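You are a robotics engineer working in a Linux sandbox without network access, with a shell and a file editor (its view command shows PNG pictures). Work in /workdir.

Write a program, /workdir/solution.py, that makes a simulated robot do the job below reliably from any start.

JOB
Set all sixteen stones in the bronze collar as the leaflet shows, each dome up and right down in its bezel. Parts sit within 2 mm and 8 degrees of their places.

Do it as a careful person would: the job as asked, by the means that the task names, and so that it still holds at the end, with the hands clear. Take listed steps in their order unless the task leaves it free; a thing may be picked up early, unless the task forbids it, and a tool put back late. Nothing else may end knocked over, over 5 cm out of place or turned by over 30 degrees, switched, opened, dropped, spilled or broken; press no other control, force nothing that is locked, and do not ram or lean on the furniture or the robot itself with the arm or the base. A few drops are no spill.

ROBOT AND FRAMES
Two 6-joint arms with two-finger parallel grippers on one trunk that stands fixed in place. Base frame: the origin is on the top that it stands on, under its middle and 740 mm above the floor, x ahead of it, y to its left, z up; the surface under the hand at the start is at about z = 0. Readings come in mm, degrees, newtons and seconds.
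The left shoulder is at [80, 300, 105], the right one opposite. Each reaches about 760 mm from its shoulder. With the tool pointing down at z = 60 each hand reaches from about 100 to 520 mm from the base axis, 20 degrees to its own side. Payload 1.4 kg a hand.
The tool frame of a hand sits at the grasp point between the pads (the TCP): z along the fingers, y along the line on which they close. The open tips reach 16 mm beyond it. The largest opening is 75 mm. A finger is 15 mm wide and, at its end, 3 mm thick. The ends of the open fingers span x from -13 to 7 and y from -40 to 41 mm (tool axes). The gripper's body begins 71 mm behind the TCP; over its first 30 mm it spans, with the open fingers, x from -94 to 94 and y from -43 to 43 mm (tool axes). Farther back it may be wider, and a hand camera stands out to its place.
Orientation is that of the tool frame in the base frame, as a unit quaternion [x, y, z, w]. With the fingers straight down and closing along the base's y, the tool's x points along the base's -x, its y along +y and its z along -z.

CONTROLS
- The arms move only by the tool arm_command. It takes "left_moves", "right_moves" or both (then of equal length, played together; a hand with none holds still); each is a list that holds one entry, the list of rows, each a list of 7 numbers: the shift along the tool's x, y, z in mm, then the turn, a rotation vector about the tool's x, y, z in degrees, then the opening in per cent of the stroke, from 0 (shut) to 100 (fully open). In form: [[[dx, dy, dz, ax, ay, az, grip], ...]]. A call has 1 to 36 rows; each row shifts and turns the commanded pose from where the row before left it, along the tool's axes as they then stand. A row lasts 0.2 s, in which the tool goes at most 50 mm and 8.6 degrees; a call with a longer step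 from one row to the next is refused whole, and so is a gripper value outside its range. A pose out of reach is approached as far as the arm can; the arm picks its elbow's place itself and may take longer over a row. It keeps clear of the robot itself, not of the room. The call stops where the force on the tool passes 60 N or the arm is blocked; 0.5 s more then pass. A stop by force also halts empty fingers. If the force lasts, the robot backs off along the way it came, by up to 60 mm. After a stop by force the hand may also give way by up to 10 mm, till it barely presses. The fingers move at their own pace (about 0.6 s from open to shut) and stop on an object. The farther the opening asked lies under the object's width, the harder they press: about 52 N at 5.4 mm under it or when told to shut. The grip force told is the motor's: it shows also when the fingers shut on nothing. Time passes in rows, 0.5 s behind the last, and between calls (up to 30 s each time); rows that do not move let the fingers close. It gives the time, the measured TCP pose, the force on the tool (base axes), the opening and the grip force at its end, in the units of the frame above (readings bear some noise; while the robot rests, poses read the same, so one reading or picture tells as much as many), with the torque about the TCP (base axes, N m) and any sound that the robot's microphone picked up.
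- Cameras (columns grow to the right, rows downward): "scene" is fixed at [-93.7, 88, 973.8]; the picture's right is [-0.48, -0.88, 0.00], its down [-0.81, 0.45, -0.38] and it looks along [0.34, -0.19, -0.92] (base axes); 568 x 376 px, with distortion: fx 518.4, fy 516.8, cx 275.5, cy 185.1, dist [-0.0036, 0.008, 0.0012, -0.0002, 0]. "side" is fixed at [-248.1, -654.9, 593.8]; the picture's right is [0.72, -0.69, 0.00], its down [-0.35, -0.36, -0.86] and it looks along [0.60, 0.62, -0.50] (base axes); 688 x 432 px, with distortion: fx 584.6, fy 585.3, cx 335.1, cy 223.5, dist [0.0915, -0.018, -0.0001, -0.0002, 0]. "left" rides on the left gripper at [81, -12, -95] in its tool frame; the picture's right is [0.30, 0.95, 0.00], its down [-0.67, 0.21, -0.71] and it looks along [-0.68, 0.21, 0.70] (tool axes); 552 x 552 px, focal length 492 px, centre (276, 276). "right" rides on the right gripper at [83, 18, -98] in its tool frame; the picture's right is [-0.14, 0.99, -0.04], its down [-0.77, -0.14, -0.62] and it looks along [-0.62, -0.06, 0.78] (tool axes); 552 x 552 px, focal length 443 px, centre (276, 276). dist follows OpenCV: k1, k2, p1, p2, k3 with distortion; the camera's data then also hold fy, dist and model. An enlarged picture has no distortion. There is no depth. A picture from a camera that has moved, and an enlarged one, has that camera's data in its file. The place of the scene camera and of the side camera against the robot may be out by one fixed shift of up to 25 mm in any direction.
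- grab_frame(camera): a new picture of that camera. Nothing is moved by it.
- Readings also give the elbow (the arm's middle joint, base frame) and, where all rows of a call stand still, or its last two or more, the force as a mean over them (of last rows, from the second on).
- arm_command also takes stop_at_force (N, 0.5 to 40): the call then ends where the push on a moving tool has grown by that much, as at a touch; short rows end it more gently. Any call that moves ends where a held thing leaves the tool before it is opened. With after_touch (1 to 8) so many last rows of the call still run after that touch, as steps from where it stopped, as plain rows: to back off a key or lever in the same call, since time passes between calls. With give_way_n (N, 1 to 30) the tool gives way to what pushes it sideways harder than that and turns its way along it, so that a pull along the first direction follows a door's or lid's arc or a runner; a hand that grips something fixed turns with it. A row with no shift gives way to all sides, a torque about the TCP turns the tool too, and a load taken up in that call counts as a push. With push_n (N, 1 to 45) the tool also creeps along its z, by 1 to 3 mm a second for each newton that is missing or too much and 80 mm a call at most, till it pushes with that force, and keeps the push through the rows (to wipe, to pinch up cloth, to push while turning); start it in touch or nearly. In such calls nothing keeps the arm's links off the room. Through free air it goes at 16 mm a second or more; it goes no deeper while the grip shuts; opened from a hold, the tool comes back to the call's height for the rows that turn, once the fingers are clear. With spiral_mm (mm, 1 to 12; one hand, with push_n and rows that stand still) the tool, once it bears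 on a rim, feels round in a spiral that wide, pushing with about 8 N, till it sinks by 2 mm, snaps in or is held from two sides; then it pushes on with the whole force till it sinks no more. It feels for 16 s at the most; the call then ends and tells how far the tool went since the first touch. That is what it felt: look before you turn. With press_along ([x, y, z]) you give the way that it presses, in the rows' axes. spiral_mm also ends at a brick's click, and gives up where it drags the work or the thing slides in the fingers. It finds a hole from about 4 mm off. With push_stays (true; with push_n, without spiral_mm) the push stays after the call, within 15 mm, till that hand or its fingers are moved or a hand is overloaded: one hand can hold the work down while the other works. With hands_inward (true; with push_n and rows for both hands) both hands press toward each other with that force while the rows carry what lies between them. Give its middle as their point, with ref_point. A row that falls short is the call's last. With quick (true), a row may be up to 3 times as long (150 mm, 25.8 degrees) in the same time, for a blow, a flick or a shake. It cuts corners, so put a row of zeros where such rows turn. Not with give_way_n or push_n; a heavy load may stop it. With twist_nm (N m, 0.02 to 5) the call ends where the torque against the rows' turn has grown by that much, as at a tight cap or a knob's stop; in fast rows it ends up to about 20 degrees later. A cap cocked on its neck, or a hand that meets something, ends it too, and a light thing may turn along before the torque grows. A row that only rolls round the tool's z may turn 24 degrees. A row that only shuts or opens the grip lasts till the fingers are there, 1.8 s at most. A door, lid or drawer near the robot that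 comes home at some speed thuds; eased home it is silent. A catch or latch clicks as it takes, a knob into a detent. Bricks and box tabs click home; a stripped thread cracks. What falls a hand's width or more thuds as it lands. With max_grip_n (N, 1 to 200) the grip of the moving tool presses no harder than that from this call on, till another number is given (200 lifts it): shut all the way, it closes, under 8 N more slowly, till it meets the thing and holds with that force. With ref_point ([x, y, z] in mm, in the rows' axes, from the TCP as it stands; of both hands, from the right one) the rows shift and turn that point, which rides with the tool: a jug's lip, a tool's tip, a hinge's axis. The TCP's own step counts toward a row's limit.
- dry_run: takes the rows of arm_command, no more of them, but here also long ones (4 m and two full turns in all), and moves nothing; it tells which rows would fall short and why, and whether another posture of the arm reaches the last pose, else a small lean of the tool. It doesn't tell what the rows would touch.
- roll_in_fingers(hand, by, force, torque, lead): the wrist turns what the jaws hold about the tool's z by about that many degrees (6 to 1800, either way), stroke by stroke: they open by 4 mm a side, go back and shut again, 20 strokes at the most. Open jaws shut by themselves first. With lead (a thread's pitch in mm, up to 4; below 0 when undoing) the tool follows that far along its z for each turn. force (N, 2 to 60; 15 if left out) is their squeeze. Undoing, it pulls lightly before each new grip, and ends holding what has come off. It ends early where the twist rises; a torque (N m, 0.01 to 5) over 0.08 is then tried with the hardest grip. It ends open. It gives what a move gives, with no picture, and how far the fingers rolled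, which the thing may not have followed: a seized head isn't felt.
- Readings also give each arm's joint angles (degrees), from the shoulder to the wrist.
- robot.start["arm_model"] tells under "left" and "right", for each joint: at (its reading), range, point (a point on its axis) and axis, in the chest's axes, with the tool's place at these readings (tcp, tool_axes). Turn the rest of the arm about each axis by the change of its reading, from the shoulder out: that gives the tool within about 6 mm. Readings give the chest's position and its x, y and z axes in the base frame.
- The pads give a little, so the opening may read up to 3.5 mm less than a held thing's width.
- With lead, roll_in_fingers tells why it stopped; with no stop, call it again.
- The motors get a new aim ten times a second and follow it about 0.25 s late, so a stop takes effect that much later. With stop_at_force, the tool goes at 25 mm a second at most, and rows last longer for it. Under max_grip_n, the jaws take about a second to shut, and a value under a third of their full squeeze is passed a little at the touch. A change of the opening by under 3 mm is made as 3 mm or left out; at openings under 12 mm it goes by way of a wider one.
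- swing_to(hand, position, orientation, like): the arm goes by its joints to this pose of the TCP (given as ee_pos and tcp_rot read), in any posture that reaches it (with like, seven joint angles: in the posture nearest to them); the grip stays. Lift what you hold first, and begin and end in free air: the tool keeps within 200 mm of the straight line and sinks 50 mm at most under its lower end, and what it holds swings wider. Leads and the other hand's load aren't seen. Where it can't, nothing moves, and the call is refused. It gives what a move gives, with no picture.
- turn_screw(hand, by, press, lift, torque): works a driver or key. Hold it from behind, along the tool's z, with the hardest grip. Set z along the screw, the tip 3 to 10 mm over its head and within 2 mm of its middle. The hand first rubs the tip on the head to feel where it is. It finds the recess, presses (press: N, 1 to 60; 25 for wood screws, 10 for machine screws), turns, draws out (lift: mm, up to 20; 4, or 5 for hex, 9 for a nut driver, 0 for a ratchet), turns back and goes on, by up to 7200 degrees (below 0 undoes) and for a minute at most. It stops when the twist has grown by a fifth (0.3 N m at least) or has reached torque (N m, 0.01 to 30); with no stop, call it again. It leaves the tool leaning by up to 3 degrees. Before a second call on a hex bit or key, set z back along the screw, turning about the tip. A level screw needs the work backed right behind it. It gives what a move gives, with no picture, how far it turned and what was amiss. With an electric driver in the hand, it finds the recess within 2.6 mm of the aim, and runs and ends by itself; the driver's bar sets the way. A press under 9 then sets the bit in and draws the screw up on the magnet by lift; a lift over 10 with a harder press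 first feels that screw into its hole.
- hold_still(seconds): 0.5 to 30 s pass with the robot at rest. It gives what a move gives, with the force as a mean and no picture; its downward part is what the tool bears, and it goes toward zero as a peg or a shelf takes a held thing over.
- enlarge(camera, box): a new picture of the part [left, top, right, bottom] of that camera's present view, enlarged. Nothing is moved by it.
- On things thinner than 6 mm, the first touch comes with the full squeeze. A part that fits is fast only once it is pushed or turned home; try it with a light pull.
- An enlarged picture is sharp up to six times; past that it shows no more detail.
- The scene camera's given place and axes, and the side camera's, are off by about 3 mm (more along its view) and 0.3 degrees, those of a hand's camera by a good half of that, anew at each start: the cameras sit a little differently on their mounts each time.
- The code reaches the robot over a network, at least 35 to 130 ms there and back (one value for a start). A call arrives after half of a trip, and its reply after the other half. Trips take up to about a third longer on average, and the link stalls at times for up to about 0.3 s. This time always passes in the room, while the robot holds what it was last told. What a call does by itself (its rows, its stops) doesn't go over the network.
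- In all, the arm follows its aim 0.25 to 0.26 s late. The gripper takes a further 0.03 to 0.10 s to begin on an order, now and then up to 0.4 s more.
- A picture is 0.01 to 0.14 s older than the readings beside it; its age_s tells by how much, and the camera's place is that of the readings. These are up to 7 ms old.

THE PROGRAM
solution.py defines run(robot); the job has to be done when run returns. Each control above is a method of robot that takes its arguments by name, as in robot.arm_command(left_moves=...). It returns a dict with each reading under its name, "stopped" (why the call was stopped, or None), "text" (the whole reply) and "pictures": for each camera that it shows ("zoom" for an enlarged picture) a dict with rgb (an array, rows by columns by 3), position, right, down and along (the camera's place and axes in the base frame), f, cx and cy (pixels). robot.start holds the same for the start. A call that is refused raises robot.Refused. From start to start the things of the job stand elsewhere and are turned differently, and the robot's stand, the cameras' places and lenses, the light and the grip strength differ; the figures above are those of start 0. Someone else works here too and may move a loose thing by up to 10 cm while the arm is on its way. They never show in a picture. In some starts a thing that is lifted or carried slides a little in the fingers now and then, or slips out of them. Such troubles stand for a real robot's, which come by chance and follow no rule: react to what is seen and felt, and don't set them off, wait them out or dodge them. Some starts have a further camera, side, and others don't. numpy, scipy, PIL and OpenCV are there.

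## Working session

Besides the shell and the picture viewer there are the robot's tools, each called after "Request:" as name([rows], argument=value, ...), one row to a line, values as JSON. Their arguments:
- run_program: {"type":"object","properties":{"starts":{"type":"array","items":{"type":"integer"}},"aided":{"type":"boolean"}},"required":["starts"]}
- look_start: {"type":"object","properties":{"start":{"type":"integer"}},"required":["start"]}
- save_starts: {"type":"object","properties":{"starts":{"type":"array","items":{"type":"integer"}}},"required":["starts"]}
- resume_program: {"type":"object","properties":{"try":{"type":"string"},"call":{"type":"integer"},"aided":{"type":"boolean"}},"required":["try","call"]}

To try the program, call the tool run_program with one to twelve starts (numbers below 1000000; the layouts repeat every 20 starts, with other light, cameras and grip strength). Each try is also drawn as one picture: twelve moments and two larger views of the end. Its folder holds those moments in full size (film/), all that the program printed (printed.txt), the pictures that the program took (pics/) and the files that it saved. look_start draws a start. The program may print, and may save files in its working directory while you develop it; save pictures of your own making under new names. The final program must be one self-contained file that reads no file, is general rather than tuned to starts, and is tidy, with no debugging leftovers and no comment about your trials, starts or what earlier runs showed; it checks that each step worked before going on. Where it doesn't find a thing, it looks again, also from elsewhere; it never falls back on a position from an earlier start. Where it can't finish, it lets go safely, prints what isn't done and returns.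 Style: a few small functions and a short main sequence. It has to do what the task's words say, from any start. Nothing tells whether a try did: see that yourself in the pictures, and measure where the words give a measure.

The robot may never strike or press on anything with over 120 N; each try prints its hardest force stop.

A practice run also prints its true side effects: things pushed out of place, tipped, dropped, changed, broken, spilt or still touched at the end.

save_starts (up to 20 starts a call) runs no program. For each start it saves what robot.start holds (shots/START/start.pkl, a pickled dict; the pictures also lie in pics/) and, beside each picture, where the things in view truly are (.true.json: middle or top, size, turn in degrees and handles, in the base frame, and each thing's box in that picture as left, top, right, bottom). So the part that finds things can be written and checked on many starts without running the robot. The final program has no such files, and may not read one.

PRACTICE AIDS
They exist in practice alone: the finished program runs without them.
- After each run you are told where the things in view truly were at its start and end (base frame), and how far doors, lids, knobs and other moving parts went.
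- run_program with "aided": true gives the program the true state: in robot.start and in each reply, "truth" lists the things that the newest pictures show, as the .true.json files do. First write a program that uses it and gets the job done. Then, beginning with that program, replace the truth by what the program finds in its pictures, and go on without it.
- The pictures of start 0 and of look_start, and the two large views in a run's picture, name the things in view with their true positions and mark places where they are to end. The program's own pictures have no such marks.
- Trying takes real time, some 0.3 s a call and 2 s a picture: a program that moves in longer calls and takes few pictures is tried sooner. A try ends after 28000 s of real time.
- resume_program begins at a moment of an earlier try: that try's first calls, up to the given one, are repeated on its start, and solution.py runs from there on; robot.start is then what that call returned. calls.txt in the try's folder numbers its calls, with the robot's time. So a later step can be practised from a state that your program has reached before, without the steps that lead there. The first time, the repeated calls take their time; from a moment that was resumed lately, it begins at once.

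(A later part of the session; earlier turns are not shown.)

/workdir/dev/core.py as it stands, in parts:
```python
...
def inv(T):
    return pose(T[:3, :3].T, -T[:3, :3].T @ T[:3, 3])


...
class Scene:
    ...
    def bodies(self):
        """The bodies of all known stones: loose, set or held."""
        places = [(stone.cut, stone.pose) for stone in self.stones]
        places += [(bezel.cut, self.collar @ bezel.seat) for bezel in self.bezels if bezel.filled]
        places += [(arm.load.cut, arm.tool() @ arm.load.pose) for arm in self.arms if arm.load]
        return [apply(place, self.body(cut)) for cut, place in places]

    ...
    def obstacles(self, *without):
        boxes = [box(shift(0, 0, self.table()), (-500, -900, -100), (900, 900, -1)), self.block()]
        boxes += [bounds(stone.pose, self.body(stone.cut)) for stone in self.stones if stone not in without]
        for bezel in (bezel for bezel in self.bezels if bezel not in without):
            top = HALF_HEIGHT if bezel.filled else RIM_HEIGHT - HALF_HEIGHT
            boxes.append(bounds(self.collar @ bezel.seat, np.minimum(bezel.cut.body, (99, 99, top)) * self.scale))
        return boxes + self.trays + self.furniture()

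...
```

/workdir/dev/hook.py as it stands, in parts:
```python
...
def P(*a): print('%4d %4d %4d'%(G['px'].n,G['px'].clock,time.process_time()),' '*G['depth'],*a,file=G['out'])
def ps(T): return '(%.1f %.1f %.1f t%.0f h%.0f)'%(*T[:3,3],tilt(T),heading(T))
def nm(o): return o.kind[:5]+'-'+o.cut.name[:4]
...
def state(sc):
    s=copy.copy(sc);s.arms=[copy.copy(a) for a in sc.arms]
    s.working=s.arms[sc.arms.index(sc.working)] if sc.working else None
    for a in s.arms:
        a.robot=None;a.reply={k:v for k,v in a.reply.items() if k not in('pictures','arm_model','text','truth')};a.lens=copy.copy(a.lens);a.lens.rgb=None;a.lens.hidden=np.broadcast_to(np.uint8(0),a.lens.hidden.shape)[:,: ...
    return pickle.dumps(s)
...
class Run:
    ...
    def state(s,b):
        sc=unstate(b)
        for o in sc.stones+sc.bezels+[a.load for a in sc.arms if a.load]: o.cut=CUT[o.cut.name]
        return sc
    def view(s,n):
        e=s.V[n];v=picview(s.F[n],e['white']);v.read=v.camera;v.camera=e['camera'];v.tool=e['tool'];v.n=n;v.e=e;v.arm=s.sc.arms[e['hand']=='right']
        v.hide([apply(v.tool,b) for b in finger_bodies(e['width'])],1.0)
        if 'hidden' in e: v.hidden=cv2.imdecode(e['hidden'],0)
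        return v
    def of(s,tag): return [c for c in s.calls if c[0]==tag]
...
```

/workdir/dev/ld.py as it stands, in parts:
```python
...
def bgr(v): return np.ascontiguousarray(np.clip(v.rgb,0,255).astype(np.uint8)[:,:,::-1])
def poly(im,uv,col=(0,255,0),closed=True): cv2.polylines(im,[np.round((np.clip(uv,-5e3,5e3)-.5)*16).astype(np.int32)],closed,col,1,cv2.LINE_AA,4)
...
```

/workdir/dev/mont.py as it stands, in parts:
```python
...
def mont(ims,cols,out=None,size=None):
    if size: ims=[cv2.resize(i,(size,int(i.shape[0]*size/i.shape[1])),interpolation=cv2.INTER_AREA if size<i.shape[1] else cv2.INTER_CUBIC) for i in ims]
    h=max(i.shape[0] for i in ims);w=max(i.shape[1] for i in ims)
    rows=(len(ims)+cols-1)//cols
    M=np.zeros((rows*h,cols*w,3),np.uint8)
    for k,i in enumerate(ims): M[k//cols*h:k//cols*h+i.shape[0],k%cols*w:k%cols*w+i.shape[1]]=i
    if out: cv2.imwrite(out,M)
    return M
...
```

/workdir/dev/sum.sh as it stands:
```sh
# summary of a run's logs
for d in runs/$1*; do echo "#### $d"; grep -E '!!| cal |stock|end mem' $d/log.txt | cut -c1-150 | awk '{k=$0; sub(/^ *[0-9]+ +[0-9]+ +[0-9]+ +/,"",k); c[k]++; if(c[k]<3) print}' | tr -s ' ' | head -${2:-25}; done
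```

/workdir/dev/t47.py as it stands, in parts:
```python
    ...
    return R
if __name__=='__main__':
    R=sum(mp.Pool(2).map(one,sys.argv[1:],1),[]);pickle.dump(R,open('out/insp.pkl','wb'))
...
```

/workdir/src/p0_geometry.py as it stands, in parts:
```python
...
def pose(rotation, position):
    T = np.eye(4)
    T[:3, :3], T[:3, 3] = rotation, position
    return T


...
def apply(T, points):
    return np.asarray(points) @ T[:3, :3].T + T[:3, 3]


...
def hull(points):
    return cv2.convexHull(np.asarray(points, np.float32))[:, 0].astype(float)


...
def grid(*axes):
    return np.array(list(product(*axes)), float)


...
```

View /workdir/out/show.jpg

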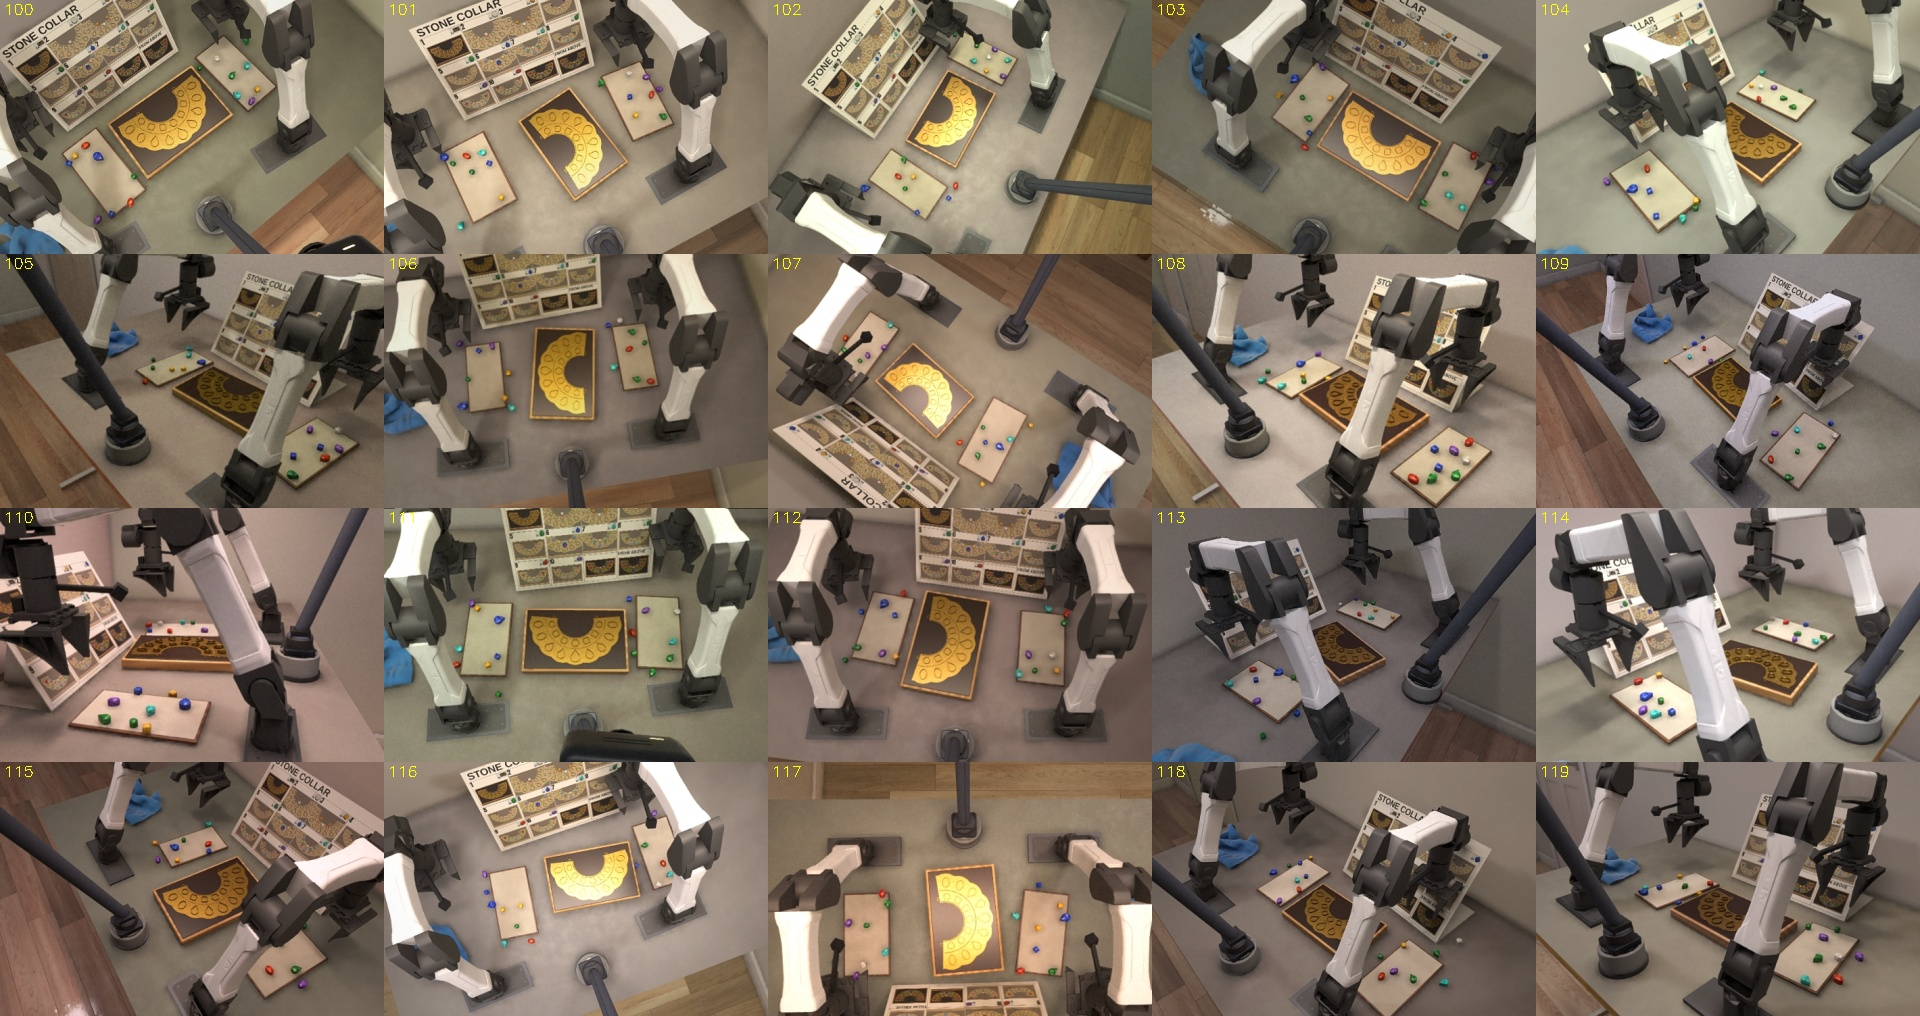

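Request:
run_program(starts=[41,50,45,46,54,59,51,40,57])

```text
start 41: the program ran to its end; ended at 1700 s after 1351 calls; force stops 0; side effects: none; picture: runs/024_start41/film.png
truly, at the start (base frame, mm): collar setting block middle [284.0, -57.0, 16.0], turned 8.0 degrees; carnelian oval middle [389.0, 222.0, 14.0], turned 129.0 degrees; amethyst oval middle [306.0, -363.0, 10.0], turned -17.0 degrees; malachite drop middle [228.0, -325.0, 14.0], turned -59.0 degrees; turquoise drop middle [378.0, 181.0, 14.0], turned -19.0 degrees; large lapis drop middle [421.0, 278.0, 14.0], turned -88.0 degrees; turquoise drop middle [227.0, 305.0, 5.0], turned -7.0 degrees; malachite drop middle [405.0, -219.0, 10.0], turned 11.0 degrees; amethyst oval middle [357.0, -348.0, 14.0], turned -31.0 degrees; carnelian oval middle [301.0, -332.0, 14.0], turned 44.0 degrees; malachite cabochon middle [388.0, 264.0, 14.0], turned -107.0 degrees; lapis square middle [340.0, 174.0, 14.0], turned 44.0 degrees; amber square middle [268.0, -257.0, 14.0], turned 104.0 degrees; howlite hexagon middle [393.0, -309.0, 14.0], turned 175.0 degrees; amber square middle [238.0, 184.0, 14.0], turned -128.0 degrees; lapis square middle [326.0, -271.0, 14.0], turned 159.0 degrees
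truly, at the end (base frame, mm): collar setting block middle [284.0, -57.0, 16.0], turned 8.0 degrees; carnelian oval middle [379.0, -5.0, 36.0], turned 93.0 degrees; amethyst oval middle [373.0, -41.0, 36.0], turned 71.0 degrees; malachite drop middle [221.0, -91.0, 36.0], turned -35.0 degrees; turquoise drop middle [255.0, -106.0, 36.0], turned -13.0 degrees; large lapis drop middle [291.0, -108.0, 36.0], turned 8.0 degrees; turquoise drop middle [326.0, -96.0, 36.0], turned 30.0 degrees; malachite drop middle [355.0, -73.0, 36.0], turned 50.0 degrees; amethyst oval middle [194.0, -65.0, 36.0], turned -55.0 degrees; carnelian oval middle [179.0, -31.0, 36.0], turned 104.0 degrees; malachite cabochon middle [342.0, -9.0, 36.0], turned -71.0 degrees; lapis square middle [335.0, -38.0, 36.0], turned -119.0 degrees; amber square middle [256.0, -69.0, 36.0], turned 161.0 degrees; howlite hexagon middle [287.0, -72.0, 36.0], turned -112.0 degrees; amber square middle [315.0, -60.0, 36.0], turned -55.0 degrees; lapis square middle [231.0, -52.0, 36.0], turned -136.0 degrees
All sixteen stones are set.

start 50: the program ran to its end; ended at 1662 s after 1334 calls; force stops 0; side effects: none; picture: runs/024_start50/film.png
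truly, at the start (base frame, mm): collar setting block middle [287.0, -47.0, 9.0], turned 7.0 degrees; amethyst oval middle [359.0, 244.0, 8.0], turned 109.0 degrees; carnelian oval middle [457.0, -261.0, 8.0], turned 131.0 degrees; malachite drop middle [194.0, -277.0, -2.0], turned 64.0 degrees; turquoise drop middle [279.0, 262.0, 8.0], turned 1.0 degrees; large lapis drop middle [222.0, 223.0, 8.0], turned -174.0 degrees; turquoise drop middle [354.0, -311.0, 8.0], turned -1.0 degrees; malachite drop middle [351.0, 304.0, 8.0], turned -101.0 degrees; carnelian oval middle [371.0, -211.0, 8.0], turned -146.0 degrees; amethyst oval middle [265.0, -239.0, 8.0], turned 82.0 degrees; malachite cabochon middle [319.0, -318.0, 8.0], turned 161.0 degrees; lapis square middle [435.0, -206.0, 8.0], turned 20.0 degrees; amber square middle [267.0, 317.0, 8.0], turned -78.0 degrees; howlite hexagon middle [424.0, -283.0, 8.0], turned 58.0 degrees; amber square middle [259.0, 176.0, -1.0], turned 148.0 degrees; lapis square middle [328.0, 192.0, 8.0], turned 165.0 degrees
truly, at the end (base frame, mm): collar setting block middle [287.0, -47.0, 9.0], turned 7.0 degrees; amethyst oval middle [385.0, 6.0, 30.0], turned 91.0 degrees; carnelian oval middle [195.0, -53.0, 30.0], turned 124.0 degrees; malachite drop middle [359.0, -64.0, 30.0], turned 47.0 degrees; turquoise drop middle [330.0, -88.0, 30.0], turned 28.0 degrees; large lapis drop middle [293.0, -99.0, 30.0], turned 7.0 degrees; turquoise drop middle [256.0, -96.0, 30.0], turned -15.0 degrees; malachite drop middle [221.0, -81.0, 30.0], turned -36.0 degrees; carnelian oval middle [379.0, -31.0, 30.0], turned -111.0 degrees; amethyst oval middle [180.0, -18.0, 30.0], turned 103.0 degrees; malachite cabochon middle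 [217.0, -13.0, 30.0], turned -153.0 degrees; lapis square middle [339.0, -28.0, 30.0], turned 151.0 degrees; amber square middle [258.0, -57.0, 30.0], turned 70.0 degrees; howlite hexagon middle [289.0, -61.0, 30.0], turned 67.0 degrees; amber square middle [318.0, -50.0, 30.0], turned 124.0 degrees; lapis square middle [232.0, -40.0, 30.0], turned 43.0 degrees
All sixteen stones are set.

start 45: the program ran to its end; ended at 1679 s after 1306 calls; force stops 0; side effects: none; picture: runs/024_start45/film.png
truly, at the start (base frame, mm): collar setting block middle [318.0, -28.0, 16.0], turned -86.0 degrees; carnelian oval middle [306.0, -336.0, 15.0], turned 57.0 degrees; amethyst oval middle [358.0, -342.0, 15.0], turned -19.0 degrees; malachite drop middle [210.0, -317.0, 15.0], turned -161.0 degrees; turquoise drop middle [432.0, 265.0, 15.0], turned -168.0 degrees; large lapis drop middle [399.0, 170.0, 15.0], turned 47.0 degrees; turquoise drop middle [400.0, 232.0, 15.0], turned -84.0 degrees; malachite drop middle [213.0, -232.0, 15.0], turned 122.0 degrees; amethyst oval middle [367.0, -260.0, 15.0], turned -71.0 degrees; carnelian oval middle [197.0, 208.0, 6.0], turned -19.0 degrees; malachite cabochon middle [257.0, 247.0, 15.0], turned -124.0 degrees; lapis square middle [258.0, -284.0, 15.0], turned 127.0 degrees; amber square middle [326.0, 176.0, 15.0], turned 11.0 degrees; howlite hexagon middle [416.0, -309.0, 15.0], turned 101.0 degrees; amber square middle [296.0, 198.0, 15.0], turned 178.0 degrees; lapis square middle [330.0, -311.0, 15.0], turned 105.0 degrees
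truly, at the end (base frame, mm): collar setting block middle [318.0, -28.0, 16.0], turned -86.0 degrees; carnelian oval middle [351.0, 74.0, 36.0], turned -170.0 degrees; amethyst oval middle [328.0, -117.0, 36.0], turned 157.0 degrees; malachite drop middle [297.0, -97.0, 36.0], turned -44.0 degrees; turquoise drop middle [277.0, -67.0, 36.0], turned -65.0 degrees; large lapis drop middle [267.0, -31.0, 36.0], turned -87.0 degrees; turquoise drop middle [272.0, 5.0, 36.0], turned -109.0 degrees; malachite drop middle [290.0, 37.0, 36.0], turned -128.0 degrees; amethyst oval middle [317.0, 62.0, 36.0], turned -149.0 degrees; carnelian oval middle [364.0, -125.0, 36.0], turned -3.0 degrees; malachite cabochon middle [362.0, -88.0, 36.0], turned -35.0 degrees; lapis square middle [334.0, -79.0, 36.0], turned -123.0 degrees; amber square middle [309.0, 1.0, 36.0], turned -23.0 degrees; howlite hexagon middle [304.0, -29.0, 36.0], turned -147.0 degrees; amber square middle [313.0, -58.0, 36.0], turned 30.0 degrees; lapis square middle [327.0, 25.0, 36.0], turned 40.0 degrees
All sixteen stones are set.

start 46: the program ran to its end; ended at 1475 s after 1196 calls; force stops 0; side effects: none; picture: runs/024_start46/film.png
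truly, at the start (base frame, mm): collar setting block middle [287.0, -12.0, 13.0], turned 171.0 degrees; carnelian oval middle [339.0, -240.0, 10.0], turned 11.0 degrees; amethyst oval middle [412.0, 215.0, 10.0], turned 96.0 degrees; malachite drop middle [400.0, -259.0, 10.0], turned -28.0 degrees; turquoise drop middle [287.0, -181.0, 1.0], turned -165.0 degrees; large lapis drop middle [223.0, 325.0, 1.0], turned 0.0 degrees; turquoise drop middle [198.0, 169.0, 1.0], turned -49.0 degrees; malachite drop middle [234.0, -243.0, 10.0], turned -27.0 degrees; amethyst oval middle [440.0, 326.0, 1.0], turned 29.0 degrees; carnelian oval middle [220.0, -288.0, 10.0], turned -30.0 degrees; malachite cabochon middle [355.0, -295.0, 10.0], turned 47.0 degrees; lapis square middle [439.0, -185.0, 1.0], turned 1.0 degrees; amber square middle [228.0, 185.0, 10.0], turned 133.0 degrees; howlite hexagon middle [450.0, -229.0, 1.0], turned 44.0 degrees; amber square middle [312.0, 168.0, 1.0], turned -9.0 degrees; lapis square middle [402.0, 260.0, 10.0], turned -40.0 degrees
truly, at the end (base frame, mm): collar setting block middle [287.0, -11.0, 13.0], turned 171.0 degrees; carnelian oval middle [171.0, -36.0, 35.0], turned 76.0 degrees; amethyst oval middle [385.0, -32.0, 35.0], turned -73.0 degrees; malachite drop middle [365.0, 3.0, 35.0], turned 129.0 degrees; turquoise drop middle [256.0, 44.0, 35.0], turned -169.0 degrees; large lapis drop middle [297.0, 44.0, 35.0], turned 171.0 degrees; turquoise drop middle [335.0, 30.0, 35.0], turned 150.0 degrees; malachite drop middle [218.0, 28.0, 35.0], turned -148.0 degrees; amethyst oval middle [189.0, 1.0, 35.0], turned 53.0 degrees; carnelian oval middle [389.0, -72.0, 35.0], turned -92.0 degrees; malachite cabochon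 middle [349.0, -66.0, 35.0], turned 48.0 degrees; lapis square middle [228.0, -15.0, 35.0], turned -45.0 degrees; amber square middle [257.0, 2.0, 35.0], turned 108.0 degrees; howlite hexagon middle [290.0, 5.0, 35.0], turned 111.0 degrees; amber square middle [321.0, -8.0, 35.0], turned 53.0 degrees; lapis square middle [342.0, -34.0, 35.0], turned -152.0 degrees
All sixteen stones are set.

start 54: the program ran to its end; ended at 1678 s after 1332 calls; force stops 0; side effects: none; picture: runs/024_start54/film.png
truly, at the start (base frame, mm): collar setting block middle [277.0, -41.0, 15.0], turned 8.0 degrees; carnelian oval middle [370.0, -343.0, 14.0], turned 154.0 degrees; amethyst oval middle [283.0, -249.0, 14.0], turned 9.0 degrees; malachite drop middle [223.0, -314.0, 14.0], turned -95.0 degrees; turquoise drop middle [229.0, -274.0, 14.0], turned -106.0 degrees; large lapis drop middle [395.0, 218.0, 14.0], turned 158.0 degrees; turquoise drop middle [329.0, 247.0, 14.0], turned 132.0 degrees; malachite drop middle [295.0, -287.0, 14.0], turned -42.0 degrees; amethyst oval middle [360.0, 255.0, 14.0], turned 11.0 degrees; carnelian oval middle [459.0, 192.0, 14.0], turned -10.0 degrees; malachite cabochon middle [397.0, -262.0, 14.0], turned -4.0 degrees; lapis square middle [309.0, -366.0, 14.0], turned -6.0 degrees; amber square middle [251.0, 174.0, 14.0], turned -162.0 degrees; howlite hexagon middle [420.0, -339.0, 14.0], turned -64.0 degrees; amber square middle [442.0, 143.0, 14.0], turned 65.0 degrees; lapis square middle [308.0, 221.0, 14.0], turned -100.0 degrees
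truly, at the end (base frame, mm): collar setting block middle [277.0, -41.0, 15.0], turned 8.0 degrees; carnelian oval middle [175.0, -17.0, 35.0], turned 104.0 degrees; amethyst oval middle [190.0, -50.0, 35.0], turned 126.0 degrees; malachite drop middle [216.0, -74.0, 35.0], turned -33.0 degrees; turquoise drop middle [248.0, -89.0, 35.0], turned -14.0 degrees; large lapis drop middle [284.0, -91.0, 35.0], turned 8.0 degrees; turquoise drop middle [318.0, -79.0, 35.0], turned 29.0 degrees; malachite drop middle [345.0, -57.0, 35.0], turned 51.0 degrees; amethyst oval middle [363.0, -26.0, 35.0], turned 71.0 degrees; carnelian oval middle [369.0, 10.0, 35.0], turned -88.0 degrees; malachite cabochon middle [333.0, 5.0, 35.0], turned 82.0 degrees; lapis square middle [226.0, -36.0, 35.0], turned -46.0 degrees; amber square middle [250.0, -53.0, 35.0], turned 161.0 degrees; howlite hexagon middle [279.0, -55.0, 35.0], turned -52.0 degrees; amber square middle [307.0, -45.0, 35.0], turned -145.0 degrees; lapis square middle [326.0, -23.0, 35.0], turned -118.0 degrees
All sixteen stones are set.

start 59: the program ran to its end; ended at 1599 s after 1304 calls; force stops 0; side effects: none; picture: runs/024_start59/film.png
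truly, at the start (base frame, mm): collar setting block middle [291.0, -63.0, 10.0], turned -90.0 degrees; carnelian oval middle [276.0, -382.0, -1.0], turned -14.0 degrees; amethyst oval middle [379.0, -380.0, -1.0], turned -34.0 degrees; malachite drop middle [296.0, -319.0, 8.0], turned 75.0 degrees; turquoise drop middle [216.0, -340.0, 8.0], turned 158.0 degrees; large lapis drop middle [214.0, 240.0, 8.0], turned 34.0 degrees; turquoise drop middle [235.0, 263.0, 8.0], turned -7.0 degrees; malachite drop middle [328.0, 180.0, 8.0], turned 99.0 degrees; amethyst oval middle [380.0, -287.0, 8.0], turned 8.0 degrees; carnelian oval middle [399.0, 135.0, 8.0], turned 8.0 degrees; malachite cabochon middle [434.0, -295.0, 8.0], turned 85.0 degrees; lapis square middle [268.0, 231.0, 8.0], turned 84.0 degrees; amber square middle [364.0, 247.0, 8.0], turned -83.0 degrees; howlite hexagon middle [334.0, -352.0, 8.0], turned -180.0 degrees; amber square middle [335.0, 116.0, -1.0], turned 87.0 degrees; lapis square middle [256.0, 120.0, -1.0], turned -9.0 degrees
truly, at the end (base frame, mm): collar setting block middle [291.0, -63.0, 10.0], turned -90.0 degrees; carnelian oval middle [333.0, -167.0, 31.0], turned -6.0 degrees; amethyst oval middle [296.0, -156.0, 31.0], turned -27.0 degrees; malachite drop middle [265.0, 8.0, 31.0], turned -132.0 degrees; turquoise drop middle [245.0, -25.0, 31.0], turned -111.0 degrees; large lapis drop middle [238.0, -63.0, 31.0], turned -90.0 degrees; turquoise drop middle [245.0, -101.0, 31.0], turned -69.0 degrees; malachite drop middle [265.0, -134.0, 31.0], turned -48.0 degrees; amethyst oval middle [295.0, 32.0, 31.0], turned -152.0 degrees; carnelian oval middle [332.0, 43.0, 31.0], turned 6.0 degrees; malachite cabochon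 middle [333.0, -129.0, 31.0], turned 22.0 degrees; lapis square middle [304.0, -117.0, 31.0], turned 144.0 degrees; amber square middle [283.0, -32.0, 31.0], turned -116.0 degrees; howlite hexagon middle [276.0, -63.0, 31.0], turned -150.0 degrees; amber square middle [283.0, -93.0, 31.0], turned 27.0 degrees; lapis square middle [303.0, -8.0, 31.0], turned 36.0 degrees
All sixteen stones are set.

start 51: the program ran to its end; ended at 3505 s after 2701 calls; force stops 0; side effects: none; picture: runs/024_start51/film.png
truly, at the start (base frame, mm): collar setting block middle [251.0, -7.0, 16.0], turned -97.0 degrees; amethyst oval middle [322.0, -224.0, 15.0], turned -165.0 degrees; carnelian oval middle [262.0, -173.0, 6.0], turned 139.0 degrees; malachite drop middle [169.0, -266.0, 15.0], turned -143.0 degrees; turquoise drop middle [214.0, -280.0, 15.0], turned 23.0 degrees; large lapis drop middle [340.0, 205.0, 15.0], turned -167.0 degrees; turquoise drop middle [265.0, 327.0, 5.0], turned -18.0 degrees; malachite drop middle [132.0, -208.0, 5.0], turned 55.0 degrees; carnelian oval middle [218.0, 336.0, 5.0], turned 11.0 degrees; amethyst oval middle [403.0, 285.0, 15.0], turned 71.0 degrees; malachite cabochon middle [195.0, -166.0, 5.0], turned -16.0 degrees; lapis square middle [370.0, -183.0, 5.0], turned -12.0 degrees; amber square middle [384.0, 270.0, 15.0], turned 142.0 degrees; howlite hexagon middle [307.0, -314.0, 15.0], turned 142.0 degrees; amber square middle [204.0, 242.0, 15.0], turned 106.0 degrees; lapis square middle [226.0, 215.0, 15.0], turned -28.0 degrees
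truly, at the end (base frame, mm): collar setting block middle [251.0, -7.0, 16.0], turned -97.0 degrees; amethyst oval middle [322.0, -225.0, 15.0], turned -165.0 degrees; carnelian oval middle [262.0, -173.0, 6.0], turned 139.0 degrees; malachite drop middle [233.0, 66.0, 37.0], turned -139.0 degrees; turquoise drop middle [200.0, -39.0, 37.0], turned -76.0 degrees; large lapis drop middle [197.0, -1.0, 37.0], turned -97.0 degrees; turquoise drop middle [209.0, 36.0, 37.0], turned -118.0 degrees; malachite drop middle [216.0, -75.0, 37.0], turned -54.0 degrees; carnelian oval middle [266.0, 86.0, 37.0], turned -159.0 degrees; amethyst oval middle [403.0, 285.0, 15.0], turned 71.0 degrees; malachite cabochon middle [285.0, -79.0, 37.0], turned -172.0 degrees; lapis square middle [257.0, -63.0, 37.0], turned 47.0 degrees; amber square middle [239.0, -37.0, 37.0], turned 20.0 degrees; howlite hexagon middle [235.0, -6.0, 37.0], turned 143.0 degrees; amber square middle [247.0, 25.0, 37.0], turned 56.0 degrees; lapis square middle [270.0, 46.0, 37.0], turned -151.0 degrees
CAP

start 40: the program ran to its end; ended at 1774 s after 1384 calls; force stops 0; side effects: none; picture: runs/024_start40/film.png
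truly, at the start (base frame, mm): collar setting block middle [294.0, -38.0, 19.0], turned -84.0 degrees; carnelian oval middle [148.0, 177.0, 17.0], turned -125.0 degrees; amethyst oval middle [219.0, -274.0, 17.0], turned -155.0 degrees; malachite drop middle [402.0, -382.0, 8.0], turned -86.0 degrees; turquoise drop middle [258.0, -247.0, 17.0], turned -69.0 degrees; large lapis drop middle [308.0, 192.0, 17.0], turned 122.0 degrees; turquoise drop middle [325.0, -328.0, 17.0], turned -104.0 degrees; malachite drop middle [320.0, -273.0, 17.0], turned -162.0 degrees; amethyst oval middle [156.0, 278.0, 8.0], turned -154.0 degrees; carnelian oval middle [358.0, 209.0, 17.0], turned 5.0 degrees; malachite cabochon middle [397.0, -203.0, 8.0], turned 86.0 degrees; lapis square middle [149.0, 236.0, 17.0], turned 130.0 degrees; amber square middle [241.0, -310.0, 17.0], turned 94.0 degrees; howlite hexagon middle [391.0, -263.0, 17.0], turned 80.0 degrees; amber square middle [346.0, 249.0, 17.0], turned -178.0 degrees; lapis square middle [337.0, 274.0, 17.0], turned -46.0 degrees
truly, at the end (base frame, mm): collar setting block middle [294.0, -38.0, 19.0], turned -84.0 degrees; carnelian oval middle [349.0, -144.0, 41.0], turned 0.0 degrees; amethyst oval middle [289.0, 62.0, 41.0], turned 33.0 degrees; malachite drop middle [274.0, -115.0, 41.0], turned -42.0 degrees; turquoise drop middle [249.0, -82.0, 41.0], turned -63.0 degrees; large lapis drop middle [238.0, -44.0, 41.0], turned -84.0 degrees; turquoise drop middle [241.0, -2.0, 41.0], turned -105.0 degrees; malachite drop middle [259.0, 35.0, 41.0], turned -126.0 degrees; amethyst oval middle [309.0, -136.0, 41.0], turned 159.0 degrees; carnelian oval middle [327.0, 78.0, 41.0], turned 12.0 degrees;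 malachite cabochon middle [346.0, -103.0, 41.0], turned -159.0 degrees; lapis square middle [313.0, -94.0, 41.0], turned 150.0 degrees; amber square middle [289.0, -71.0, 41.0], turned 123.0 degrees; howlite hexagon middle [279.0, -39.0, 41.0], turned 96.0 degrees; amber square middle [283.0, -6.0, 41.0], turned -111.0 degrees; lapis square middle [302.0, 21.0, 41.0], turned -48.0 degrees
All sixteen stones are set.

start 57: the program ran to its end; ended at 1755 s after 1447 calls; force stops 0; side effects: none; picture: runs/024_start57/film.png
truly, at the start (base frame, mm): collar setting block middle [266.0, -5.0, 10.0], turned -176.0 degrees; amethyst oval middle [420.0, -318.0, 7.0], turned 78.0 degrees; carnelian oval middle [185.0, -243.0, 7.0], turned 83.0 degrees; malachite drop middle [417.0, 246.0, 7.0], turned 33.0 degrees; turquoise drop middle [352.0, -233.0, 7.0], turned 57.0 degrees; large lapis drop middle [268.0, 285.0, 7.0], turned -155.0 degrees; turquoise drop middle [256.0, 143.0, -2.0], turned 140.0 degrees; malachite drop middle [218.0, -227.0, 7.0], turned -85.0 degrees; carnelian oval middle [415.0, 152.0, 7.0], turned 20.0 degrees; amethyst oval middle [269.0, -341.0, 7.0], turned 74.0 degrees; malachite cabochon middle [378.0, -384.0, -2.0], turned -3.0 degrees; lapis square middle [356.0, 199.0, 7.0], turned -144.0 degrees; amber square middle [231.0, 274.0, 7.0], turned 174.0 degrees; howlite hexagon middle [388.0, -298.0, 7.0], turned 127.0 degrees; amber square middle [294.0, 208.0, 7.0], turned -55.0 degrees; lapis square middle [168.0, 223.0, -2.0], turned -168.0 degrees
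truly, at the end (base frame, mm): collar setting block middle [266.0, -5.0, 10.0], turned -176.0 degrees; amethyst oval middle [379.0, -41.0, 32.0], turned 100.0 degrees; carnelian oval middle [167.0, -17.0, 32.0], turned 66.0 degrees; malachite drop middle [338.0, 27.0, 32.0], turned 142.0 degrees; turquoise drop middle [302.0, 46.0, 32.0], turned 163.0 degrees; large lapis drop middle [262.0, 50.0, 32.0], turned -176.0 degrees; turquoise drop middle [223.0, 40.0, 32.0], turned -156.0 degrees; malachite drop middle [190.0, 17.0, 32.0], turned -134.0 degrees; carnelian oval middle [365.0, -3.0, 32.0], turned 120.0 degrees; amethyst oval middle [159.0, -56.0, 32.0], turned 87.0 degrees; malachite cabochon middle [199.0, -54.0, 32.0], turned 117.0 degrees; lapis square middle [324.0, -15.0, 32.0], turned -140.0 degrees; amber square middle [233.0, 1.0, 32.0], turned -149.0 degrees; howlite hexagon middle [264.0, 11.0, 32.0], turned 124.0 degrees; amber square middle [297.0, 5.0, 32.0], turned -114.0 degrees; lapis square middle [210.0, -22.0, 32.0], turned 148.0 degrees
All sixteen stones are set.
```

```bash
cd /workdir; sh dev/sum.sh 024 16 | grep -v -E ' cal |end mem'; grep -h ' cal ' runs/024*/log.txt | sed 's/.*\] //' | tr '\n' ' '
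```

```text
#### runs/024_start40
 573 904 131 stock 15 trays 2 missing ['amber']
 940 1298 140 !! STOP stopped in row 3 (right hand): the held thing left the tool; the commanded pose is now the measured one
1017 1375 141 !! STOP stopped in row 3 (right hand): the held thing left the tool; the commanded pose is now the measured one
#### runs/024_start41
 574 885 117 stock 16 trays 2 missing []
 847 1169 122 !! NOT SEATED malac-cabo 0.64 fl 0.76 seen 0.66 [0.2 0.2 0.2 0.2 0.1 0. ]
#### runs/024_start45
 580 920 118 stock 16 trays 2 missing []
#### runs/024_start46
 506 770 95 stock 16 trays 2 missing []
 774 1049 100 !! STOP stopped in row 4 (left hand): the held thing left the tool; the commanded pose is now the measured one
#### runs/024_start50
 559 848 122 stock 16 trays 2 missing []
#### runs/024_start51
 522 797 96 stock 16 trays 2 missing []
 718 1008 100 !! TROUBLE pick the fingers did not get round the stone
 865 1197 112 !! TROUBLE pick the fingers did not get round the stone
1500 1752 134 !! TROUBLE advance the stone can't be reached
1548 1820 140 !! TROUBLE advance the stone can't be reached
1821 2213 176 !! NOT SEATED carne-oval 0.04 fl -0.04 seen 0.59 [-0.1 -0. -0.1 -0.1 -0. -0. ]
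1826 2219 176 !! NOT SEATED carne-oval 0.03 fl -0.05 seen 0.56 [ 0. 0. -0. 0. -0. 0.]
1831 2228 176 !! NOT SEATED carne-oval 0.03 fl -0.04 seen 0.56 [ 0. -0. 0. 0. -0. -0.]
1835 2232 176 !! UNSET
2170 2727 213 !! NOT SEATED carne-oval 0.06 fl -0.02 seen 0.59 [-0. 0. -0. -0. -0. 0.]
2175 2733 213 !! NOT SEATED carne-oval 0.03 fl -0.05 seen 0.56 [ 0. 0. -0. 0. -0. 0.]
2180 2742 213 !! NOT SEATED carne-oval 0.04 fl -0.03 seen 0.55 [-0. -0. -0. -0. 0. 0.]
2184 2746 214 !! UNSET
2635 3406 269 !! NOT SEATED carne-oval 0.04 fl -0.04 seen 0.60 [ 0. -0. -0. -0. 0. -0.]
2640 3413 269 !! NOT SEATED carne-oval 0.04 fl -0.05 seen 0.56 [ 0. 0. -0. 0. -0. 0.]
#### runs/024_start54
 611 932 133 stock 15 trays 2 missing ['lapis']
#### runs/024_start57
 620 914 134 stock 16 trays 2 missing []
1083 1424 157 !! NOT SEATED turqu-drop 0.65 fl 0.78 seen 0.75 [ 0.3 -0.3 0.3 -0.2 -0.1 -0. ]
1263 1605 160 !! NOT SEATED carne-oval 0.42 fl 0.34 seen 0.74 [ 0.2 -0.1 0.1 -0.1 0.1 0.2]
#### runs/024_start59
 534 791 102 stock 16 trays 2 missing []
 919 1197 113 !! NOT SEATED turqu-drop 0.76 fl 0.88 seen 0.70 [-0.1 0.1 0.1 -0.2 0.1 -0.2]
1096 1400 116 !! NOT SEATED ameth-oval 0.76 fl 0.88 seen 0.74 [ 0. -0.3 0.3 -0. 0.3 1. ]
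1246 1541 119 !! NOT SEATED carne-oval 0.34 fl 0.19 seen 0.31 [-0.1 -0.1 0.2 -0.3 -0.1 -0.3]
(26, 0.66) (26, 0.82) (26, 0.74) (25, 0.84) (26, 0.69) (26, 0.8) (26, 0.71) (26, 0.82) (26, 0.74) 
```

```bash
cd /workdir && cat > dev/seg.sh <<'E'
awk -v a=$2 -v b=$3 '$1>=a && $1<=b' runs/$1/log.txt | grep -v -E "tool-goal|collar [0-9]|PRINT|width|${5:-zzz}" | cut -c1-150 | tr -s ' ' | head -${4:-30}
E
sh dev/seg.sh 024_start51 705 770 13; echo; sh dev/seg.sh 024_start51 850 905 11; echo; sh dev/seg.sh 024_start51 1300 1560 24
```

```text
 705 989 100 pick left malac-cabo (191.4 -166.9 7.9 t90 h163) slant 70 w 15 cost 90/81
 712 1002 100 spot lying 0.71 seen 0.33 [ 7.6 -3.7 35.8] d [-1.2 -0.4 -0.1] [ 0. -0. 0.]
 718 1008 100 !! TROUBLE pick the fingers did not get round the stone
 718 1008 100 recover
 728 1020 101 collar stays
 728 1020 101 == advance 5 malac-cabo
 728 1020 101 find_again malachite [ 191.36 -166.9 7.88]
 743 1045 104 inspect malac OK 3 cabo (191.5 -166.3 7.2 t89 h152) h6.7 d1 [0.46, 0.77]
 745 1045 104 pick left malac-cabo (157.0 218.8 8.0 t89 h93) slant 80 w 15 cost 97/88
 752 1058 104 spot lying 0.64 seen 0.28 [ 4.4 -0.1 33.1] d [-1.2 -0.4 -0.1] [ 0. -0. -0.]
 759 1066 104 spot held 0.81 seen 0.36 [ 0.3 -0. 11.6] d [-0.5 -0. -0. ] [0. 0. 0.]
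 759 1066 104 put_down
 766 1071 104 let_go (200.4 109.5 38.9 t90 h105) off [0.1, 0.5, 1.3]

 853 1183 111 seated malac-cabo 0.68 fl 0.62 seen 0.66 [-0.1 -0.1 0.1 -0.5 0.2 0. ]
 853 1183 111 == advance 6 malac-cabo
 853 1183 111 pick left malac-cabo (191.5 -166.3 7.2 t89 h152) slant 75 w 15 cost 104/86
 858 1190 112 spot lying 0.89 seen 0.42 [ 1.3 -0.4 32. ] d [-2.8 0. -0.2] [-0. -0. -0.]
 865 1197 112 !! TROUBLE pick the fingers did not get round the stone
 865 1197 112 recover
 875 1209 112 collar stays
 875 1209 112 == advance 6 malac-cabo
 875 1209 112 find_again malachite [ 191.51 -166.26 7.21]
 889 1232 115 inspect malac OK 3 cabo (191.6 -166.2 7.5 t89 h-5) h7.0 d1 [0.45, 0.76]
 889 1232 115 pick left malac-cabo (191.6 -166.2 7.5 t89 h-5) slant 70 w 15 cost 113/79

1304 1543 127 spot held 0.85 seen 0.53 [ 3.4 -2. 14.2] d [-0.4 0. -0.6] [-0. -0. 0.]
1304 1543 127 set
1311 1550 128 spot held 0.97 seen 0.53 [ 3.6 -2. 13.9] d [ 0.1 0.1 -0.2] [-0. -0. 0.]
1316 1554 128 spot held 0.96 seen 0.53 [ 3.6 -1.9 13.8] d [ 0.1 0.1 -0.2] [ 0. -0. -0.]
1321 1560 128 let_go (199.7 -40.0 40.3 t0 h-77) off [0.54 0.12 1.1 ] [0.3, 2.1, 2.4]
1328 1566 128 seated turqu-drop 0.84 fl 0.77 seen 0.69 [-0.3 0.1 0.1 -0.3 -0.4 -0.1]
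1328 1566 128 == advance 10 malac-drop
1334 1566 128 pick right malac-drop (164.0 -266.9 18.0 t0 h-144) slant 0 w 18 cost 15/13
1340 1580 128 spot lying 0.89 seen 1.00 [-3.3 -3.3 39.2] d [-1.2 -0.6 0.1] [ 0. 0. -1.]
1347 1587 128 spot held 0.93 seen 0.46 [-2.1 -2.1 14.9] d [-0. -0.1 0.3] [-0. -0. 2.]
1347 1587 128 set
1352 1593 128 spot held 0.76 seen 0.45 [-2.1 -2. 14.7] d [-0. 0.1 -0.2] [ 0. 0. -1.]
1357 1597 128 spot held 0.74 seen 0.45 [-2.1 -2. 14.7] d [ 0. 0. -0.] [ 0. 0. -0.]
1363 1603 128 let_go (233.7 65.8 40.7 t0 h-140) off [0.37 0.09 0.64] [1.2, 1.1, 1.6]
1370 1610 128 seated malac-drop 0.72 fl 0.63 seen 0.71 [-0.3 0.2 0.3 -0.4 0.3 -0.7]
1370 1610 128 == advance 11 malac-drop
1372 1610 129 pick right malac-drop (128.1 -208.2 8.0 t1 h54) slant 0 w 18 cost 18/13
1377 1616 129 spot lying 0.00 seen 0.00 [ 5.5 2.1 36.3] d [-0. -0. 0.] [-0. -0. 0.]
1386 1626 129 spot held 0.36 seen 0.15 [ 3.9 2.1 15.3] d [-0.7 0. -0.4] [-0. 0. 0.]
1386 1626 129 put_down
1404 1633 129 let_go (169.9 -111.2 37.9 t0 h120) off [1.0, 0.6, 1.0]
1407 1637 129 at [ 170. -110. 38.09]
1407 1637 129 == advance 11 malac-drop
1407 1637 129 find_again malachite [ 170. -110. 38.09]
```

```bash
cd /workdir && sh dev/seg.sh 024_start51 889 1100 30 'spot|advance|find_again|put_down| at '; sh dev/seg.sh 024_start51 1495 1550 8; cat > dev/t48.py <<'E'
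from hook import *
def plan(sc,f='out/show.jpg',tools=()):
    k=1.5;im=np.full((int(620*k),int(1000*k),3),255,np.uint8);P=lambda p:np.stack([(500-np.asarray(p)[...,1])*k,(600-np.asarray(p)[...,0])*k],-1)
    for fr,h in sc.obstacles()[1:]: poly(im,hull(P(apply(inv(fr),grid(*[(-1,1)]*3)*h))),(120,120,120))
    for b in sc.bodies(): poly(im,hull(P(b)),(0,0,255))
    for s in sc.stones: poly(im,P(apply(s.pose,[(0,0,0),(0,0,18)])),(255,0,0));cv2.putText(im,nm(s),tuple(P(s.pose[:3,3]).astype(int)+15),0,.4,(0,0,0))
    cv2.imwrite(f,im)
if __name__=='__main__':
    r=Run(sys.argv[1]);c=[c for c in r.calls if c[1]==int(sys.argv[2]) and c[2]][0];sc=r.state(c[2]);plan(sc)
    for s in sc.stones[:6]: print(nm(s),ps(s.pose),s.pose[:3,:3].T.round(2).tolist())
E
grep '== adv' runs/024_start51/log.txt | awk '$1>1480 && $1<1510'
```

```text
 889 1232 115 inspect malac OK 3 cabo (191.6 -166.2 7.5 t89 h-5) h7.0 d1 [0.45, 0.76]
 889 1232 115 pick left malac-cabo (191.6 -166.2 7.5 t89 h-5) slant 70 w 15 cost 113/79
 917 1268 116 let_go (170.2 -110.3 39.0 t90 h14) off [-1.2, 4.9, -0.6]
 934 1296 119 inspect malac OK 3 cabo (175.2 -108.7 37.8 t89 h22) h37.3 d5 [0.32, 0.81]
 940 1296 119 pick right malac-cabo (175.2 -108.7 37.8 t89 h22) slant 60 w 15 cost 82/71
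 961 1320 119 let_go (169.6 -109.8 40.2 t20 h91) off [-1.2, 0.8, 1.3]
 977 1343 122 inspect malac OK 3 cabo (169.5 -111.1 37.9 t1 h-60) h37.5 d1 [0.33, 0.82]
 979 1343 122 pick right malac-cabo (169.5 -111.1 37.9 t1 h-60) slant 0 w 15 cost 11/9
 993 1364 122 set
1009 1379 122 let_go (283.9 -80.9 40.4 t0 h13) off [ 0.13 -0.12 0.75] [0.4, 1.5, 2.3]
1016 1386 123 seated malac-cabo 0.70 fl 0.27 seen 0.66 [ 0.3 0. 0.2 -0.4 -0.5 -0. ]
1050 1386 123 pick left lapis-larg (342.6 203.1 17.7 t0 h-168) slant 15 w 23 cost 33/31
1065 1410 123 set
1081 1425 123 let_go (196.7 -2.4 40.0 t0 h-98) off [-0.02 -0.14 0.64] [0.1, -0.8, 3.5]
1088 1432 123 seated lapis-larg 0.81 fl 0.70 seen 0.62 [ 0.3 0.1 0.3 -0. 0.1 0.1]
1500 1752 133 seated carne-oval 0.57 fl 0.37 seen 0.71 [-0.2 0. 0.1 0.1 0.1 -0.1]
1500 1752 133 == advance 13 carne-oval
1500 1752 134 !! TROUBLE advance the stone can't be reached
1500 1752 134 recover
1506 1758 134 collar stays
1506 1758 134 == advance 13 carne-oval
1506 1758 134 find_again carnelian [267.13 84.42 39.13]
1522 1785 137 inspect carne no 4 oval (266.7 85.3 39.8 t1 h-159) h39.4 d2 [0.52]
1500 1752  133  == advance 13 carne-oval
1506 1758  134  == advance 13 carne-oval
```

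```bash
cd /workdir && python dev/t48.py 024_start51 1500; cp out/show.jpg out/a.jpg; sh dev/seg.sh 024_start51 1523 1548 3; python - <<'E'
import sys;sys.path.insert(0,'dev')
from hook import *
r=Run('024_start51');c=[c for c in r.of('inspect') if c[1]==1548][0]
ims=[cv2.resize(cv2.imread('out/a.jpg')[200:900,650:1350],(450,450))]+[cv2.resize(bgr(r.view(n)),(450,450)) for n in c[3][2][:3]]
mont(ims,4,'out/show.jpg')
E
```

```text
carne-oval (259.4 -175.5 8.1 t139 h-42) [[0.56, -0.51, -0.65], [-0.6, -0.79, 0.1], [-0.57, 0.34, -0.75]]
ameth-oval (407.3 282.1 18.3 t0 h-110) [[-0.34, -0.94, -0.0], [0.94, -0.34, -0.0], [0.0, -0.0, 1.0]]
ameth-oval (318.0 -226.9 17.5 t1 h15) [[0.97, 0.25, -0.02], [-0.25, 0.97, 0.0], [0.02, 0.0, 1.0]]
1548 1820 139 inspect carne OK 3 oval (259.9 -175.4 8.1 t139 h-42) h7.6 d6 [0.8]
1548 1820 140 !! TROUBLE advance the stone can't be reached
1548 1820 140 recover
```

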